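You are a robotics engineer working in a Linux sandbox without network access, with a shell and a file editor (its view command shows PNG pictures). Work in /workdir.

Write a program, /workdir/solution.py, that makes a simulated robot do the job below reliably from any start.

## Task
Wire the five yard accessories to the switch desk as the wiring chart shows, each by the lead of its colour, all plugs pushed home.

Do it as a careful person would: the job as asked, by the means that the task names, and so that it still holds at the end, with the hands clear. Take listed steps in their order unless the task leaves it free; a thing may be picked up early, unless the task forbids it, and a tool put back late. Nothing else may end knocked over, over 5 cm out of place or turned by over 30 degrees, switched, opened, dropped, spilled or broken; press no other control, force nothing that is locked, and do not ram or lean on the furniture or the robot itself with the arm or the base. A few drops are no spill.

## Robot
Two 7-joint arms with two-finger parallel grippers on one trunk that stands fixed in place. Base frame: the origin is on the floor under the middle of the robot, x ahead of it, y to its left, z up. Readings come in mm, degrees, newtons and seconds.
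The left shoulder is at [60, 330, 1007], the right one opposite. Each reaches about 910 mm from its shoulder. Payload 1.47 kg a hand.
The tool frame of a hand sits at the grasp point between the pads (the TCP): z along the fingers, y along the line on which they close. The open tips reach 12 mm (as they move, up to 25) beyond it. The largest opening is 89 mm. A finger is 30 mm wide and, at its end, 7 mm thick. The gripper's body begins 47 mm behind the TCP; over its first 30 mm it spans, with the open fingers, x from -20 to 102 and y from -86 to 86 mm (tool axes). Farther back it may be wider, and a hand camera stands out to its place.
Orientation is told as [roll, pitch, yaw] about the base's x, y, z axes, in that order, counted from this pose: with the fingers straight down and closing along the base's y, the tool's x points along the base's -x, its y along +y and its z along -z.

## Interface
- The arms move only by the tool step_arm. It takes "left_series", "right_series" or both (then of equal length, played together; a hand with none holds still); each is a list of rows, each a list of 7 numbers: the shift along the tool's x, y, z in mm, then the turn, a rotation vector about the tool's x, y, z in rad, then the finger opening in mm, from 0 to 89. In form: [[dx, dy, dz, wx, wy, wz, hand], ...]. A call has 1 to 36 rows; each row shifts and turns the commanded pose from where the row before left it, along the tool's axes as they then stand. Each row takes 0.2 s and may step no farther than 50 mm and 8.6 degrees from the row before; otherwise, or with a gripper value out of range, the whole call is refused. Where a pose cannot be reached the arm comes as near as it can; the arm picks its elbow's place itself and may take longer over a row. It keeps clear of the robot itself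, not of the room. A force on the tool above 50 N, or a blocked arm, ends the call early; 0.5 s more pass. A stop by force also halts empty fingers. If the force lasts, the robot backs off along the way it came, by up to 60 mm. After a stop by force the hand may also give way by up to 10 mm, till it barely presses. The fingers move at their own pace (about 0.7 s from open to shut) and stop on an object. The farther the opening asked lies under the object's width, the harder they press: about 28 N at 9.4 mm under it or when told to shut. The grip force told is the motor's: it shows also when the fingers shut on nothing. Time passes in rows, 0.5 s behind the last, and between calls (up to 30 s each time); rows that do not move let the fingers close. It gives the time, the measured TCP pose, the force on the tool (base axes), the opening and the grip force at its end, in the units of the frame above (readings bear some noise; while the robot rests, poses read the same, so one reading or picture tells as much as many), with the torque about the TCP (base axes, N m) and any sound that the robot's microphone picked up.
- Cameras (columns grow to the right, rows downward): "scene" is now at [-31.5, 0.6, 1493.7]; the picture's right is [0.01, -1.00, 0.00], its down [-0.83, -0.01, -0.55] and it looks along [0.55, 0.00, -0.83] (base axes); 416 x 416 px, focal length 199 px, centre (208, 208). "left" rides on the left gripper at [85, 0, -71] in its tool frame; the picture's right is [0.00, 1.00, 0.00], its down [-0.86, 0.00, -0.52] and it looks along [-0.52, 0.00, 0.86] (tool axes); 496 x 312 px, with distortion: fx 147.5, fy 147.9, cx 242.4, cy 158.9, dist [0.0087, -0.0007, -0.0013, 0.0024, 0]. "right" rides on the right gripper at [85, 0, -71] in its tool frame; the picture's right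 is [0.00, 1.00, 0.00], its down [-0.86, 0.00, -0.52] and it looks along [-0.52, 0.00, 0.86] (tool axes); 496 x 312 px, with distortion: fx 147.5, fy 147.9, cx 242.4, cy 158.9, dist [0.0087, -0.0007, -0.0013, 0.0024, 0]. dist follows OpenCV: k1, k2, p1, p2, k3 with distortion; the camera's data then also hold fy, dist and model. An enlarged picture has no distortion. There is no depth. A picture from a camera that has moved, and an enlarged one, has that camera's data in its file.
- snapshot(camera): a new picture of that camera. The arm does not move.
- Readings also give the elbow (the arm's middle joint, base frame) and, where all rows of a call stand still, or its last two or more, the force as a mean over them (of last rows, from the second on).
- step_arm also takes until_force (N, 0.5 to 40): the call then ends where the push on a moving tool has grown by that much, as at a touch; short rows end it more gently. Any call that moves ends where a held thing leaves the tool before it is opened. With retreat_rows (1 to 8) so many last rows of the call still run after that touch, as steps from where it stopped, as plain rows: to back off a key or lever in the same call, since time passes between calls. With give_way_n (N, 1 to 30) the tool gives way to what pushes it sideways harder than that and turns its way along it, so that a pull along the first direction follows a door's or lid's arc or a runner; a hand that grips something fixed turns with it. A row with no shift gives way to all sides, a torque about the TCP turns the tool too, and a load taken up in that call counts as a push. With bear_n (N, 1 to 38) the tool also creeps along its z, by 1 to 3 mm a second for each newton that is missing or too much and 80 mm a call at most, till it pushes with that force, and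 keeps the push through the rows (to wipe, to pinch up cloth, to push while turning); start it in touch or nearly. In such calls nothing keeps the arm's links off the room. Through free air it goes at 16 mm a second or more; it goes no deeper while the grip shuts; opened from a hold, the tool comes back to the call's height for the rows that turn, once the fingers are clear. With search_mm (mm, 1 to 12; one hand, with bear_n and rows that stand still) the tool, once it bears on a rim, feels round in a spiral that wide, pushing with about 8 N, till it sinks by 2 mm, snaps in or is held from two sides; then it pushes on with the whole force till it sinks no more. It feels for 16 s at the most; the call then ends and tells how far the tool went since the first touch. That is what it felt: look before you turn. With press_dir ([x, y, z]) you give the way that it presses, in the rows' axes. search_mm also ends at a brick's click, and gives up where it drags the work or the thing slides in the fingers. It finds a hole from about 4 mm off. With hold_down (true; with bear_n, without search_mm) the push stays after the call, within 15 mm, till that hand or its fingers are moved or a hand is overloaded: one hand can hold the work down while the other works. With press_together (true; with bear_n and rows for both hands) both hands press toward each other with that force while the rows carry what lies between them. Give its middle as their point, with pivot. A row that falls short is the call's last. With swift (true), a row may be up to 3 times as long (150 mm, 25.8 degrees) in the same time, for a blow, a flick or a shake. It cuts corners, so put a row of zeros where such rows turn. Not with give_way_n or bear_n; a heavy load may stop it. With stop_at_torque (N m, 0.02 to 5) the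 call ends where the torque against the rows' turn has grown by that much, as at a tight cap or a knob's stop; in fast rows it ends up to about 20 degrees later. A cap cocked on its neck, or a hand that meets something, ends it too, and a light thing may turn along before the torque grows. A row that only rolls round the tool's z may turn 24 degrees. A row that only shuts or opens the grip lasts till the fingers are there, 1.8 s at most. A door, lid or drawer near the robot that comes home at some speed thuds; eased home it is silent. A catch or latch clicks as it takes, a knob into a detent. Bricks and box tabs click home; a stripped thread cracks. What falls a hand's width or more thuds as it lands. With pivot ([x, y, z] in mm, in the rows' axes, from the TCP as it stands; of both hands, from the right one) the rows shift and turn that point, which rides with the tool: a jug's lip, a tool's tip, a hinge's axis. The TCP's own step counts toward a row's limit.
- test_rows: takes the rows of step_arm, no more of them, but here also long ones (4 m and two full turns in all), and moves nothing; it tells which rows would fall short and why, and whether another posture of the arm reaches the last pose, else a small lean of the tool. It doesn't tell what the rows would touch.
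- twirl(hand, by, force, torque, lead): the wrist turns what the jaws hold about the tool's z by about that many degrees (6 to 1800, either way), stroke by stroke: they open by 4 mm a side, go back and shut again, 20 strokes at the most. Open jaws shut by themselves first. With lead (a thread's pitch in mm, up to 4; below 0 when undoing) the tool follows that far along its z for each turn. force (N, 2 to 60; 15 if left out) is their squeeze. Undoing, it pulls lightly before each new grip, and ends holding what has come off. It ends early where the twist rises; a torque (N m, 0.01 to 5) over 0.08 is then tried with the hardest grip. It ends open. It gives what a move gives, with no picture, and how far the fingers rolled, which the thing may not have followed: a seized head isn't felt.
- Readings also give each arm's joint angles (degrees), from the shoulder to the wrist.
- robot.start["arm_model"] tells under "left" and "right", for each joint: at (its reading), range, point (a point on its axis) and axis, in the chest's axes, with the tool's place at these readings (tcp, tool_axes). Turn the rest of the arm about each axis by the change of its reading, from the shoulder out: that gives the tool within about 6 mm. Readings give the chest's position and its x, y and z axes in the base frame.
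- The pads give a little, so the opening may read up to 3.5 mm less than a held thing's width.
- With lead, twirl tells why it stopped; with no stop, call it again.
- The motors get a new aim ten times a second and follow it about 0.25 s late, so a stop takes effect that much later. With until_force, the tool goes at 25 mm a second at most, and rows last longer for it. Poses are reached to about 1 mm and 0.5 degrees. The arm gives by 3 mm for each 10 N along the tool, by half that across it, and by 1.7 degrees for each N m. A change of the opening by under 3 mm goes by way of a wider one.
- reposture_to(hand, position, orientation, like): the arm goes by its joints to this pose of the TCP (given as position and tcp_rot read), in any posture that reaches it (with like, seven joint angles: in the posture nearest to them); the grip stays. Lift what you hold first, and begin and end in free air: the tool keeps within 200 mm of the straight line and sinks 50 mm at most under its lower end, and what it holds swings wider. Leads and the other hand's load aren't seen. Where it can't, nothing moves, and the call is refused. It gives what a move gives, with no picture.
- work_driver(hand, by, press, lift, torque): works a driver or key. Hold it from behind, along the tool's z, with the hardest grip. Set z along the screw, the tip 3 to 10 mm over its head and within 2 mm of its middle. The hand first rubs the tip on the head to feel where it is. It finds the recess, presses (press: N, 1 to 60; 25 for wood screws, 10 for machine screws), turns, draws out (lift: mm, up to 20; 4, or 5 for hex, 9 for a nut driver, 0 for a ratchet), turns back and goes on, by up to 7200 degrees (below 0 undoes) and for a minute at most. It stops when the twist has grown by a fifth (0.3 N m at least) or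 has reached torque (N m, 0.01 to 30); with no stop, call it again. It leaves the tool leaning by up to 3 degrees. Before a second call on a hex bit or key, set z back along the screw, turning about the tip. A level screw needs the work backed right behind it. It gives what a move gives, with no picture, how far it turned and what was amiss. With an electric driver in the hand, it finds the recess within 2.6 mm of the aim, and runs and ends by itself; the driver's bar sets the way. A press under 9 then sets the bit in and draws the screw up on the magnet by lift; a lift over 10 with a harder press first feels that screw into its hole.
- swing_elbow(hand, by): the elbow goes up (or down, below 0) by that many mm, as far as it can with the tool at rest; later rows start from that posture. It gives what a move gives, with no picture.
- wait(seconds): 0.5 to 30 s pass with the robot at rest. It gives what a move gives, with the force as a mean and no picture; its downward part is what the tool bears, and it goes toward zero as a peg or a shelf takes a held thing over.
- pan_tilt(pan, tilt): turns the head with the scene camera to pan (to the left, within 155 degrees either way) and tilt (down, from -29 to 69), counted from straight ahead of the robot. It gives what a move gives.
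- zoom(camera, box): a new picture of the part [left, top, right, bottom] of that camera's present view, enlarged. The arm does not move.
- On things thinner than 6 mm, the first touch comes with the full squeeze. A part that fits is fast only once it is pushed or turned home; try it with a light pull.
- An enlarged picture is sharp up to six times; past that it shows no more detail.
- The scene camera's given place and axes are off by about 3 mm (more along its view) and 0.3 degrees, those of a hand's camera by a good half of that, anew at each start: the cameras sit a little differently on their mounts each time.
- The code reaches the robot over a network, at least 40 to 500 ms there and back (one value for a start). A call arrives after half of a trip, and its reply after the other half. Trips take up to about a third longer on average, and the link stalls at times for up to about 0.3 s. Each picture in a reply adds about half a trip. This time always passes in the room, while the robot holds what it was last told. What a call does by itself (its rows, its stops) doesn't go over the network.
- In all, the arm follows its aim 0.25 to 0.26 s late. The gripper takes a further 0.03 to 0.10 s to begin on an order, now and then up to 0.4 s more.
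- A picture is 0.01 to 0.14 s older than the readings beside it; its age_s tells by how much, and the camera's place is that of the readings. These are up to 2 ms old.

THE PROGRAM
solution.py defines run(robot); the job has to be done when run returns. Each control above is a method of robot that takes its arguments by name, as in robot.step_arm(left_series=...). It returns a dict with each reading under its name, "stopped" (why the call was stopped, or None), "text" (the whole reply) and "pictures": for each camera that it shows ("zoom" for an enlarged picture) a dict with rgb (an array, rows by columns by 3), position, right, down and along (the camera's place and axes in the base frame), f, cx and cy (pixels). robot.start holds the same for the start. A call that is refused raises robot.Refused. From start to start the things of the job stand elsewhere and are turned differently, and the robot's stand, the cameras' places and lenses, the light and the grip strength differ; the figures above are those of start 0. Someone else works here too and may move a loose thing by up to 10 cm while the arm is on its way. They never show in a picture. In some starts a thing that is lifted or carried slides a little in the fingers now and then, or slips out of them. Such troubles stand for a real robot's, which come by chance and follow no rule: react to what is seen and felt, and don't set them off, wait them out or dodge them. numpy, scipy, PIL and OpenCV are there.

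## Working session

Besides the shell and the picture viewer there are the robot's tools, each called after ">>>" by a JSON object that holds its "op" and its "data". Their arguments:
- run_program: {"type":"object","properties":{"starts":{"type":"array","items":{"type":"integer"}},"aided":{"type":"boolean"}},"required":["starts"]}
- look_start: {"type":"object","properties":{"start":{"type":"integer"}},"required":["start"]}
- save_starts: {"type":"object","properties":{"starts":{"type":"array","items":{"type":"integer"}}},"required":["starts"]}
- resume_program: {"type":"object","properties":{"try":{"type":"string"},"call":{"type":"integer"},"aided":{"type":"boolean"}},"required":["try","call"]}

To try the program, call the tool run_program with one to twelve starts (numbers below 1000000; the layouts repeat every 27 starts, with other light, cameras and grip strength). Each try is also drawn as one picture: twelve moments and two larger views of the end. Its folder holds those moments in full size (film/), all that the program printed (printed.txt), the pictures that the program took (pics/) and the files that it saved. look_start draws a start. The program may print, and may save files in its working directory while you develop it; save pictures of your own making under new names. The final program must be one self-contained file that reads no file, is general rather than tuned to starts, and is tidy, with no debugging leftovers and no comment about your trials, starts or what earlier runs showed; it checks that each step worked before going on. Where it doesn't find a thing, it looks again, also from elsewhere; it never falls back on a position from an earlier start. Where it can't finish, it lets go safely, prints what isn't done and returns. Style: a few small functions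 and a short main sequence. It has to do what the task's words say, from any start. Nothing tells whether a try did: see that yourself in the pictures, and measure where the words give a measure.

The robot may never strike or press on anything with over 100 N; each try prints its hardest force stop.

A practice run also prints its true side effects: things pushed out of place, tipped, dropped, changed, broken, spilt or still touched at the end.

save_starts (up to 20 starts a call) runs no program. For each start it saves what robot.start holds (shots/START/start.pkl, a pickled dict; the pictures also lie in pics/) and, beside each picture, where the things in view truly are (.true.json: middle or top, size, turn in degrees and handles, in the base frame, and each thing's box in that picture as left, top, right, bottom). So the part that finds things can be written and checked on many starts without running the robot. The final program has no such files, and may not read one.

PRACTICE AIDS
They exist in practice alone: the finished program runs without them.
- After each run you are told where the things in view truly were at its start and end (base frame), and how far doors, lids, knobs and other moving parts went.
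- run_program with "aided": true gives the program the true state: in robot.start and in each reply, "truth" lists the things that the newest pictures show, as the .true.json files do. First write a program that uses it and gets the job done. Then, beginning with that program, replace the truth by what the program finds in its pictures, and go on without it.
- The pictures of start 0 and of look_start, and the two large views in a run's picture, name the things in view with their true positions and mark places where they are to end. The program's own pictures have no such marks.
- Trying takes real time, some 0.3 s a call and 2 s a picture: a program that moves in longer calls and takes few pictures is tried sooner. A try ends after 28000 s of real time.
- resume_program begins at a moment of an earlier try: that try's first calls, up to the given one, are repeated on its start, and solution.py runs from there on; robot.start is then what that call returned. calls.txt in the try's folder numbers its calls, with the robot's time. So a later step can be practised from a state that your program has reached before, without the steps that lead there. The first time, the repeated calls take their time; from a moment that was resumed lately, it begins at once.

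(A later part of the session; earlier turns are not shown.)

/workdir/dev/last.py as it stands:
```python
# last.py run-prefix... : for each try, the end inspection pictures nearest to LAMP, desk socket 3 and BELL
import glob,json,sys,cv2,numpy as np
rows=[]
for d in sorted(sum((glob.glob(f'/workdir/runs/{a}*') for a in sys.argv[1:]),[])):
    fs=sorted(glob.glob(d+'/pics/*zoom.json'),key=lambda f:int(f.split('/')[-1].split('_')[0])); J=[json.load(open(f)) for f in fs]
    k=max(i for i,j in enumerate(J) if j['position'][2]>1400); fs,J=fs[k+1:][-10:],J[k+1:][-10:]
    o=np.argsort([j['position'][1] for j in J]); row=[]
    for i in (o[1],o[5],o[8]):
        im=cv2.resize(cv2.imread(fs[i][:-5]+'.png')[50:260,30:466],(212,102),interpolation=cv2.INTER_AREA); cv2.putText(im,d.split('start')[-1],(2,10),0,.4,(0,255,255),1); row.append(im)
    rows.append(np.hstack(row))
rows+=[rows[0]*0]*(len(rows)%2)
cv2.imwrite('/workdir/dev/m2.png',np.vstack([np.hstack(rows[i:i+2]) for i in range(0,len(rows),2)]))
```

>>> {"op": "run_program", "data": {"starts": [1150,1151,1152,1154,1155,1156,1157,1158,1160]}}

```text
start 1150: the program ran to its end; ended at 700 s after 374 calls; force stops 0; side effects: none; picture: runs/068_start1150/film.png
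truly, at the start (base frame, mm): red lead middle [584.0, -1.0, 745.0]; red plug middle [627.0, 103.0, 746.0], turned 138.0 degrees; red plug middle [671.0, 74.0, 747.0], turned 142.0 degrees; yellow lead middle [405.0, 229.0, 743.0]; yellow plug middle [473.0, 320.0, 746.0], turned 130.0 degrees; yellow plug middle [506.0, 280.0, 746.0], turned 130.0 degrees; green lead middle [606.0, -9.0, 743.0]; green plug middle [705.0, 47.0, 746.0], turned 106.0 degrees; green plug middle [720.0, -3.0, 746.0], turned 106.0 degrees; blue lead middle [537.0, 97.0, 743.0]; blue plug middle [560.0, 209.0, 746.0], turned 155.0 degrees; blue plug middle [607.0, 187.0, 746.0], turned 155.0 degrees; white lead middle [336.0, 283.0, 743.0]; white plug middle [387.0, 385.0, 746.0], turned 140.0 degrees; white plug middle [427.0, 351.0, 746.0], turned 140.0 degrees; door lever middle [361.0, 660.0, 1021.0], turned to -0.0 degrees (shut 0.0, open 40.0)
truly, at the end (base frame, mm): red lead middle [574.0, 182.0, 762.0]; red plug middle [535.0, 310.0, 768.0], turned 135.0 degrees; red plug middle [696.0, 149.0, 768.0], turned 135.0 degrees; yellow lead middle [427.0, 271.0, 753.0]; yellow plug middle [439.0, 406.0, 768.0], turned 135.0 degrees; yellow plug middle [562.0, 283.0, 768.0], turned 135.0 degrees; green lead middle [605.0, 142.0, 762.0]; green plug middle [588.0, 256.0, 768.0], turned 135.0 degrees; green plug middle [738.0, 106.0, 768.0], turned -46.0 degrees; blue lead middle [476.0, 226.0, 753.0]; blue plug middle [481.0, 364.0, 768.0], turned 135.0 degrees; blue plug middle [615.0, 229.0, 768.0], turned 135.0 degrees; white lead middle [641.0, 62.0, 755.0]; white plug middle [642.0, 202.0, 768.0], turned 135.0 degrees; white plug middle [781.0, 64.0, 768.0], turned 135.0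 degrees; door lever middle [361.0, 660.0, 1021.0], turned to -0.0 degrees (shut 0.0, open 40.0)
truly, parts that move: door lever turns from 0 (shut) to 40 (open) degrees: -0 at the start, -0 to -0 on the way, -0 at the end
All five leads are wired and pushed home.

start 1151: the program ran to its end; ended at 661 s after 362 calls; force stops 0; side effects: none; picture: runs/068_start1151/film.png
truly, at the start (base frame, mm): red lead middle [581.0, -116.0, 743.0]; red plug middle [614.0, -7.0, 746.0], turned 150.0 degrees; red plug middle [659.0, -33.0, 746.0], turned 150.0 degrees; yellow lead middle [365.0, 40.0, 743.0]; yellow plug middle [461.0, 103.0, 746.0], turned 109.0 degrees; yellow plug middle [477.0, 54.0, 746.0], turned 107.0 degrees; green lead middle [598.0, -240.0, 742.0]; green plug middle [644.0, -136.0, 746.0], turned 143.0 degrees; green plug middle [686.0, -168.0, 746.0], turned 143.0 degrees; blue lead middle [482.0, -52.0, 743.0]; blue plug middle [539.0, 47.0, 746.0], turned 137.0 degrees; blue plug middle [577.0, 11.0, 746.0], turned 137.0 degrees; white lead middle [368.0, 148.0, 743.0]; white plug middle [422.0, 240.0, 746.0], turned 139.0 degrees; white plug middle [463.0, 217.0, 746.0], turned 128.0 degrees; door lever middle [361.0, 519.0, 1021.0], turned to -0.0 degrees (shut 0.0, open 40.0)
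truly, at the end (base frame, mm): red lead middle [548.0, 21.0, 754.0]; red plug middle [535.0, 169.0, 768.0], turned 134.0 degrees; red plug middle [696.0, 7.0, 768.0], turned 135.0 degrees; yellow lead middle [427.0, 130.0, 753.0]; yellow plug middle [438.0, 265.0, 768.0], turned 135.0 degrees; yellow plug middle [561.0, 142.0, 768.0], turned 135.0 degrees; green lead middle [593.0, -29.0, 754.0]; green plug middle [588.0, 115.0, 768.0], turned 135.0 degrees; green plug middle [738.0, -35.0, 768.0], turned 135.0 degrees; blue lead middle [476.0, 85.0, 754.0]; blue plug middle [481.0, 222.0, 768.0], turned 135.0 degrees; blue plug middle [615.0, 88.0, 768.0], turned 135.0 degrees; white lead middle [641.0, -79.0, 753.0]; white plug middle [642.0, 61.0, 768.0], turned 135.0 degrees; white plug middle [781.0, -78.0, 768.0], turned 136.0 degrees; door lever middle [361.0, 519.0, 1021.0], turned to -0.0 degrees (shut 0.0, open 40.0)
truly, parts that move: door lever turns from 0 (shut) to 40 (open) degrees: -0 at the start, -0 to -0 on the way, -0 at the end
All five leads are wired and pushed home.

start 1152: the program ran to its end; ended at 720 s after 380 calls; force stops 0; side effects: none; picture: runs/068_start1152/film.png
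truly, at the start (base frame, mm): red lead middle [526.0, -97.0, 744.0]; red plug middle [628.0, -37.0, 747.0], turned 114.0 degrees; red plug middle [635.0, -89.0, 746.0], turned 106.0 degrees; yellow lead middle [431.0, 8.0, 743.0]; yellow plug middle [435.0, 122.0, 746.0], turned 165.0 degrees; yellow plug middle [485.0, 109.0, 746.0], turned 165.0 degrees; green lead middle [735.0, -236.0, 743.0]; green plug middle [732.0, -122.0, 746.0], turned 168.0 degrees; green plug middle [783.0, -133.0, 746.0], turned 168.0 degrees; blue lead middle [516.0, -65.0, 743.0]; blue plug middle [567.0, 36.0, 746.0], turned 139.0 degrees; blue plug middle [607.0, 4.0, 746.0], turned 140.0 degrees; white lead middle [391.0, 99.0, 743.0]; white plug middle [400.0, 211.0, 746.0], turned 166.0 degrees; white plug middle [450.0, 198.0, 746.0], turned 166.0 degrees; door lever middle [361.0, 519.0, 1021.0], turned to -0.0 degrees (shut 0.0, open 40.0)
truly, at the end (base frame, mm): red lead middle [547.0, 22.0, 753.0]; red plug middle [535.0, 168.0, 768.0], turned 135.0 degrees; red plug middle [696.0, 7.0, 768.0], turned 135.0 degrees; yellow lead middle [427.0, 130.0, 753.0]; yellow plug middle [438.0, 265.0, 768.0], turned 134.0 degrees; yellow plug middle [561.0, 142.0, 768.0], turned 135.0 degrees; green lead middle [593.0, -29.0, 753.0]; green plug middle [588.0, 115.0, 768.0], turned 135.0 degrees; blue lead middle [476.0, 85.0, 753.0]; blue plug middle [481.0, 222.0, 768.0], turned 135.0 degrees; blue plug middle [615.0, 88.0, 768.0], turned 135.0 degrees; white lead middle [638.0, -76.0, 755.0]; white plug middle [642.0, 61.0, 768.0], turned 135.0 degrees; white plug middle [781.0, -78.0, 768.0], turned 135.0 degrees; door lever middle [361.0, 519.0, 1021.0], turned to -0.0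 degrees (shut 0.0, open 40.0); door middle [157.0, 723.0, 999.0], turned to 0.0 degrees (shut 0.0, open 100.0)
truly, parts that move: door lever turns from 0 (shut) to 40 (open) degrees: -0 at the start, -0 to -0 on the way, -0 at the end; door turns from 0 (shut) to 100 (open) degrees: 0 at the start, 0 to 0 on the way, 0 at the end
All five leads are wired and pushed home.

start 1154: the program ran to its end; ended at 1095 s after 472 calls; force stops 0; side effects: none; picture: runs/068_start1154/film.png
truly, at the start (base frame, mm): red lead middle [290.0, -343.0, 743.0]; red plug middle [403.0, -356.0, 746.0], turned 70.0 degrees; red plug middle [385.0, -405.0, 746.0], turned 70.0 degrees; yellow lead middle [338.0, -128.0, 743.0]; yellow plug middle [454.0, -109.0, 746.0], turned 76.0 degrees; yellow plug middle [441.0, -159.0, 746.0], turned 76.0 degrees; green lead middle [300.0, -510.0, 743.0]; green plug middle [409.0, -475.0, 746.0], turned 94.0 degrees; green plug middle [413.0, -527.0, 746.0], turned 94.0 degrees; blue lead middle [378.0, -313.0, 743.0]; blue plug middle [485.0, -312.0, 746.0], turned 89.0 degrees; blue plug middle [484.0, -364.0, 746.0], turned 89.0 degrees; white lead middle [273.0, -73.0, 743.0]; white plug middle [379.0, -33.0, 746.0], turned 97.0 degrees; white plug middle [386.0, -84.0, 746.0], turned 97.0 degrees; door lever middle [622.0, 211.0, 1021.0], turned to -0.0 degrees (shut 0.0, open 40.0)
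truly, at the end (base frame, mm): red lead middle [402.0, -272.0, 754.0]; red plug middle [497.0, -159.0, 768.0], turned 90.0 degrees; red plug middle [497.0, -387.0, 768.0], turned 90.0 degrees; yellow lead middle [395.0, -119.0, 753.0]; yellow plug middle [497.0, -23.0, 768.0], turned 90.0 degrees; yellow plug middle [497.0, -197.0, 768.0], turned 90.0 degrees; green lead middle [399.0, -340.0, 753.0]; green plug middle [497.0, -235.0, 768.0], turned 90.0 degrees; green plug middle [497.0, -447.0, 768.0], turned 90.0 degrees; blue lead middle [398.0, -170.0, 753.0]; blue plug middle [497.0, -83.0, 768.0], turned 90.0 degrees; blue plug middle [497.0, -273.0, 768.0], turned 90.0 degrees; white lead middle [397.0, -411.0, 754.0]; white plug middle [497.0, -311.0, 768.0], turned 90.0 degrees; white plug middle [497.0, -507.0, 769.0], turned 90.0 degrees
truly, parts that move: door lever turns from 0 (shut) to 40 (open) degrees: -0 at the start, -0 to -0 on the way, -0 at the end
All five leads are wired and pushed home.

start 1155: the program ran to its end; ended at 649 s after 340 calls; force stops 0; side effects: none; picture: runs/068_start1155/film.png
truly, at the start (base frame, mm): red lead middle [577.0, -86.0, 743.0]; red plug middle [591.0, 26.0, 746.0], turned 160.0 degrees; red plug middle [640.0, 8.0, 746.0], turned 160.0 degrees; yellow lead middle [460.0, 78.0, 743.0]; yellow plug middle [465.0, 192.0, 746.0], turned 165.0 degrees; yellow plug middle [514.0, 178.0, 746.0], turned 160.0 degrees; green lead middle [654.0, -142.0, 743.0]; green plug middle [703.0, -39.0, 746.0], turned 141.0 degrees; green plug middle [743.0, -72.0, 746.0], turned 141.0 degrees; blue lead middle [496.0, 32.0, 743.0]; blue plug middle [535.0, 138.0, 747.0], turned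 149.0 degrees; blue plug middle [579.0, 110.0, 746.0], turned 146.0 degrees; white lead middle [344.0, 193.0, 743.0]; white plug middle [385.0, 299.0, 746.0], turned 145.0 degrees; white plug middle [428.0, 269.0, 746.0], turned 145.0 degrees; door lever middle [361.0, 589.0, 1021.0], turned to -0.0 degrees (shut 0.0, open 40.0)
truly, at the end (base frame, mm): red lead middle [548.0, 92.0, 754.0]; red plug middle [535.0, 239.0, 768.0], turned 135.0 degrees; red plug middle [696.0, 78.0, 768.0], turned 135.0 degrees; yellow lead middle [427.0, 201.0, 753.0]; yellow plug middle [439.0, 335.0, 768.0], turned 135.0 degrees; yellow plug middle [562.0, 212.0, 768.0], turned 135.0 degrees; green lead middle [593.0, 42.0, 754.0]; green plug middle [589.0, 185.0, 768.0], turned 135.0 degrees; green plug middle [738.0, 36.0, 768.0], turned 135.0 degrees; blue lead middle [477.0, 154.0, 752.0]; blue plug middle [481.0, 293.0, 768.0], turned 135.0 degrees; blue plug middle [615.0, 159.0, 768.0], turned 135.0 degrees; white lead middle [641.0, -8.0, 753.0]; white plug middle [642.0, 132.0, 768.0], turned 135.0 degrees; white plug middle [781.0, -7.0, 768.0], turned 136.0 degrees; door lever middle [361.0, 589.0, 1021.0], turned to -0.0 degrees (shut 0.0, open 40.0)
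truly, parts that move: door lever turns from 0 (shut) to 40 (open) degrees: -0 at the start, -0 to -0 on the way, -0 at the end
All five leads are wired and pushed home.

start 1156: the program ran to its end; ended at 901 s after 477 calls; force stops 0; side effects: none; picture: runs/068_start1156/film.png
truly, at the start (base frame, mm): red lead middle [573.0, -143.0, 743.0]; red plug middle [577.0, -29.0, 746.0], turned 165.0 degrees; red plug middle [627.0, -43.0, 746.0], turned 165.0 degrees; yellow lead middle [426.0, 102.0, 743.0]; yellow plug middle [513.0, 178.0, 747.0], turned 118.0 degrees; yellow plug middle [536.0, 131.0, 746.0], turned 123.0 degrees; green lead middle [739.0, -207.0, 743.0]; green plug middle [775.0, -99.0, 746.0], turned 148.0 degrees; green plug middle [819.0, -126.0, 746.0], turned 148.0 degrees; blue lead middle [489.0, -42.0, 743.0]; blue plug middle [505.0, 71.0, 746.0], turned 158.0 degrees; blue plug middle [554.0, 51.0, 746.0], turned 158.0 degrees; white lead middle [399.0, 118.0, 743.0]; white plug middle [426.0, 227.0, 746.0], turned 155.0 degrees; white plug middle [474.0, 206.0, 746.0], turned 154.0 degrees; door lever middle [361.0, 519.0, 1021.0], turned to -0.0 degrees (shut 0.0, open 40.0)
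truly, at the end (base frame, mm): red lead middle [548.0, 21.0, 754.0]; red plug middle [535.0, 168.0, 768.0], turned 135.0 degrees; red plug middle [696.0, 7.0, 768.0], turned 135.0 degrees; yellow lead middle [426.0, 131.0, 752.0]; yellow plug middle [439.0, 265.0, 768.0], turned 135.0 degrees; yellow plug middle [562.0, 142.0, 768.0], turned 135.0 degrees; green lead middle [594.0, -29.0, 754.0]; green plug middle [588.0, 115.0, 768.0], turned 135.0 degrees; blue lead middle [476.0, 85.0, 753.0]; blue plug middle [481.0, 222.0, 768.0], turned 135.0 degrees; blue plug middle [615.0, 88.0, 768.0], turned 135.0 degrees; white lead middle [639.0, -78.0, 755.0]; white plug middle [781.0, -78.0, 768.0], turned -45.0 degrees; white plug middle [642.0, 61.0, 767.0], turned -45.0 degrees; door lever middle [361.0, 519.0, 1021.0], turned to -0.0 degrees (shut 0.0, open 40.0); door middle [157.0, 723.0, 999.0], turned to 0.0 degrees (shut 0.0, open 100.0)
truly, parts that move: door lever turns from 0 (shut) to 40 (open) degrees: -0 at the start, -0 to -0 on the way, -0 at the end; door turns from 0 (shut) to 100 (open) degrees: 0 at the start, 0 to 0 on the way, 0 at the end
All five leads are wired and pushed home.

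start 1157: the program ran to its end; ended at 702 s after 361 calls; force stops 0; side effects: none; picture: runs/068_start1157/film.png
truly, at the start (base frame, mm): red lead middle [471.0, -46.0, 743.0]; red plug middle [572.0, 7.0, 746.0], turned 105.0 degrees; red plug middle [585.0, -44.0, 746.0], turned 105.0 degrees; yellow lead middle [397.0, 44.0, 743.0]; yellow plug middle [436.0, 151.0, 746.0], turned 147.0 degrees; yellow plug middle [479.0, 122.0, 746.0], turned 147.0 degrees; green lead middle [625.0, -110.0, 743.0]; green plug middle [712.0, -37.0, 746.0], turned 117.0 degrees; green plug middle [736.0, -83.0, 746.0], turned 117.0 degrees; blue lead middle [461.0, 75.0, 743.0]; blue plug middle [522.0, 167.0, 746.0], turned 134.0 degrees; blue plug middle [559.0, 130.0, 746.0], turned 134.0 degrees; white lead middle [322.0, 123.0, 743.0]; white plug middle [371.0, 226.0, 746.0], turned 141.0 degrees; white plug middle [411.0, 194.0, 746.0], turned 141.0 degrees; door lever middle [326.0, 554.0, 1021.0], turned to -0.0 degrees (shut 0.0, open 40.0)
truly, at the end (base frame, mm): red lead middle [513.0, 56.0, 754.0]; red plug middle [499.0, 204.0, 768.0], turned 135.0 degrees; red plug middle [661.0, 42.0, 768.0], turned 135.0 degrees; yellow lead middle [391.0, 167.0, 752.0]; yellow plug middle [403.0, 300.0, 768.0], turned 135.0 degrees; yellow plug middle [526.0, 177.0, 768.0], turned 135.0 degrees; green lead middle [558.0, 6.0, 754.0]; green plug middle [553.0, 150.0, 768.0], turned 135.0 degrees; green plug middle [703.0, 0.0, 768.0], turned 135.0 degrees; blue lead middle [441.0, 122.0, 753.0]; blue plug middle [446.0, 258.0, 768.0], turned 135.0 degrees; blue plug middle [580.0, 123.0, 768.0], turned 135.0 degrees; white lead middle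 [605.0, -44.0, 753.0]; white plug middle [607.0, 96.0, 768.0], turned 135.0 degrees; white plug middle [746.0, -42.0, 768.0], turned 136.0 degrees; door lever middle [326.0, 554.0, 1021.0], turned to -0.0 degrees (shut 0.0, open 40.0)
truly, parts that move: door lever turns from 0 (shut) to 40 (open) degrees: -0 at the start, -0 to -0 on the way, -0 at the end
All five leads are wired and pushed home.

start 1158: the program ran to its end; ended at 762 s after 336 calls; force stops 0; side effects: none; picture: runs/068_start1158/film.png
truly, at the start (base frame, mm): red lead middle [544.0, -37.0, 743.0]; red plug middle [615.0, 51.0, 746.0], turned 128.0 degrees; red plug middle [647.0, 10.0, 746.0], turned 128.0 degrees; yellow lead middle [406.0, 99.0, 744.0]; yellow plug middle [449.0, 204.0, 746.0], turned 138.0 degrees; yellow plug middle [492.0, 173.0, 746.0], turned 144.0 degrees; green lead middle [618.0, -106.0, 743.0]; green plug middle [693.0, -20.0, 746.0], turned 126.0 degrees; green plug middle [723.0, -63.0, 746.0], turned 126.0 degrees; blue lead middle [412.0, 68.0, 744.0]; blue plug middle [518.0, 108.0, 747.0], turned 98.0 degrees; blue plug middle [526.0, 57.0, 746.0], turned 100.0 degrees; white lead middle [272.0, 167.0, 743.0]; white plug middle [357.0, 243.0, 746.0], turned 119.0 degrees; white plug middle [382.0, 198.0, 746.0], turned 119.0 degrees; door lever middle [326.0, 554.0, 1021.0], turned to -0.0 degrees (shut 0.0, open 40.0)
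truly, at the end (base frame, mm): red lead middle [513.0, 56.0, 754.0]; red plug middle [499.0, 204.0, 768.0], turned 135.0 degrees; red plug middle [660.0, 42.0, 768.0], turned 135.0 degrees; yellow lead middle [393.0, 164.0, 752.0]; yellow plug middle [403.0, 300.0, 768.0], turned 135.0 degrees; yellow plug middle [526.0, 177.0, 768.0], turned 135.0 degrees; green lead middle [558.0, 7.0, 753.0]; green plug middle [553.0, 150.0, 768.0], turned 135.0 degrees; green plug middle [703.0, 0.0, 768.0], turned 135.0 degrees; blue lead middle [441.0, 119.0, 753.0]; blue plug middle [445.0, 258.0, 768.0], turned 135.0 degrees; blue plug middle [580.0, 123.0, 768.0], turned 135.0 degrees; white lead middle [605.0, -44.0, 753.0]; white plug middle [607.0, 96.0, 768.0], turned 135.0 degrees; white plug middle [745.0, -42.0, 768.0], turned 135.0 degrees; door lever middle [326.0, 554.0, 1021.0], turned to -0.0 degrees (shut 0.0, open 40.0)
truly, parts that move: door lever turns from 0 (shut) to 40 (open) degrees: -0 at the start, -0 to -0 on the way, -0 at the end
All five leads are wired and pushed home.

start 1160: the program ran to its end; ended at 764 s after 389 calls; force stops 0; side effects: none; picture: runs/068_start1160/film.png
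truly, at the start (base frame, mm): red lead middle [570.0, -122.0, 743.0]; red plug middle [605.0, -14.0, 746.0], turned 149.0 degrees; red plug middle [649.0, -41.0, 746.0], turned 149.0 degrees; yellow lead middle [374.0, 42.0, 743.0]; yellow plug middle [452.0, 125.0, 746.0], turned 123.0 degrees; yellow plug middle [481.0, 81.0, 746.0], turned 123.0 degrees; green lead middle [656.0, -207.0, 743.0]; green plug middle [716.0, -110.0, 746.0], turned 135.0 degrees; green plug middle [752.0, -147.0, 746.0], turned 135.0 degrees; blue lead middle [484.0, 36.0, 743.0]; blue plug middle [585.0, 93.0, 746.0], turned 100.0 degrees; blue plug middle [594.0, 42.0, 746.0], turned 100.0 degrees; white lead middle [397.0, 118.0, 743.0]; white plug middle [402.0, 231.0, 746.0], turned 164.0 degrees; white plug middle [453.0, 218.0, 746.0], turned 164.0 degrees; door lever middle [361.0, 519.0, 1021.0], turned to -0.0 degrees (shut 0.0, open 40.0)
truly, at the end (base frame, mm): red lead middle [548.0, 21.0, 754.0]; red plug middle [535.0, 168.0, 768.0], turned 135.0 degrees; red plug middle [696.0, 7.0, 768.0], turned 135.0 degrees; yellow lead middle [427.0, 131.0, 753.0]; yellow plug middle [438.0, 265.0, 768.0], turned 135.0 degrees; yellow plug middle [562.0, 142.0, 768.0], turned 135.0 degrees; green lead middle [594.0, -29.0, 754.0]; green plug middle [588.0, 115.0, 768.0], turned 135.0 degrees; green plug middle [738.0, -35.0, 768.0], turned 135.0 degrees; blue lead middle [479.0, 81.0, 753.0]; blue plug middle [481.0, 222.0, 768.0], turned 135.0 degrees; blue plug middle [615.0, 88.0, 768.0], turned 135.0 degrees; white lead middle [640.0, -79.0, 753.0]; white plug middle [642.0, 61.0, 768.0], turned 135.0 degrees; white plug middle [781.0, -78.0, 768.0], turned 135.0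 degrees; door lever middle [361.0, 519.0, 1021.0], turned to -0.0 degrees (shut 0.0, open 40.0)
truly, parts that move: door lever turns from 0 (shut) to 40 (open) degrees: -0 at the start, -0 to -0 on the way, -0 at the end
Trying again: no single cable is between the fingers.
All five leads are wired and pushed home.
```

```bash
cd /workdir && python3 dev/last.py 068
```

```text
(no output)
```

View /workdir/dev/m2.png

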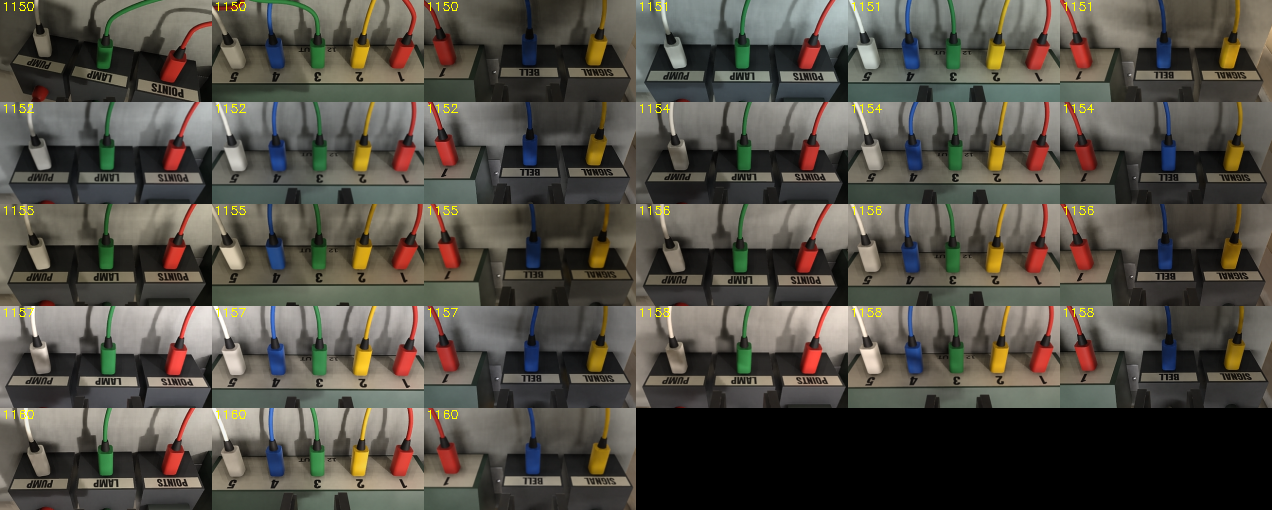

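```bash
cd /workdir && cmp solution.py dev/final_v8.py && echo same && python3 -m py_compile solution.py && wc -l solution.py && grep -nE "open\(|pickle|truth|imwrite|\.save\(" solution.py
```

```text
same
1110 solution.py
```

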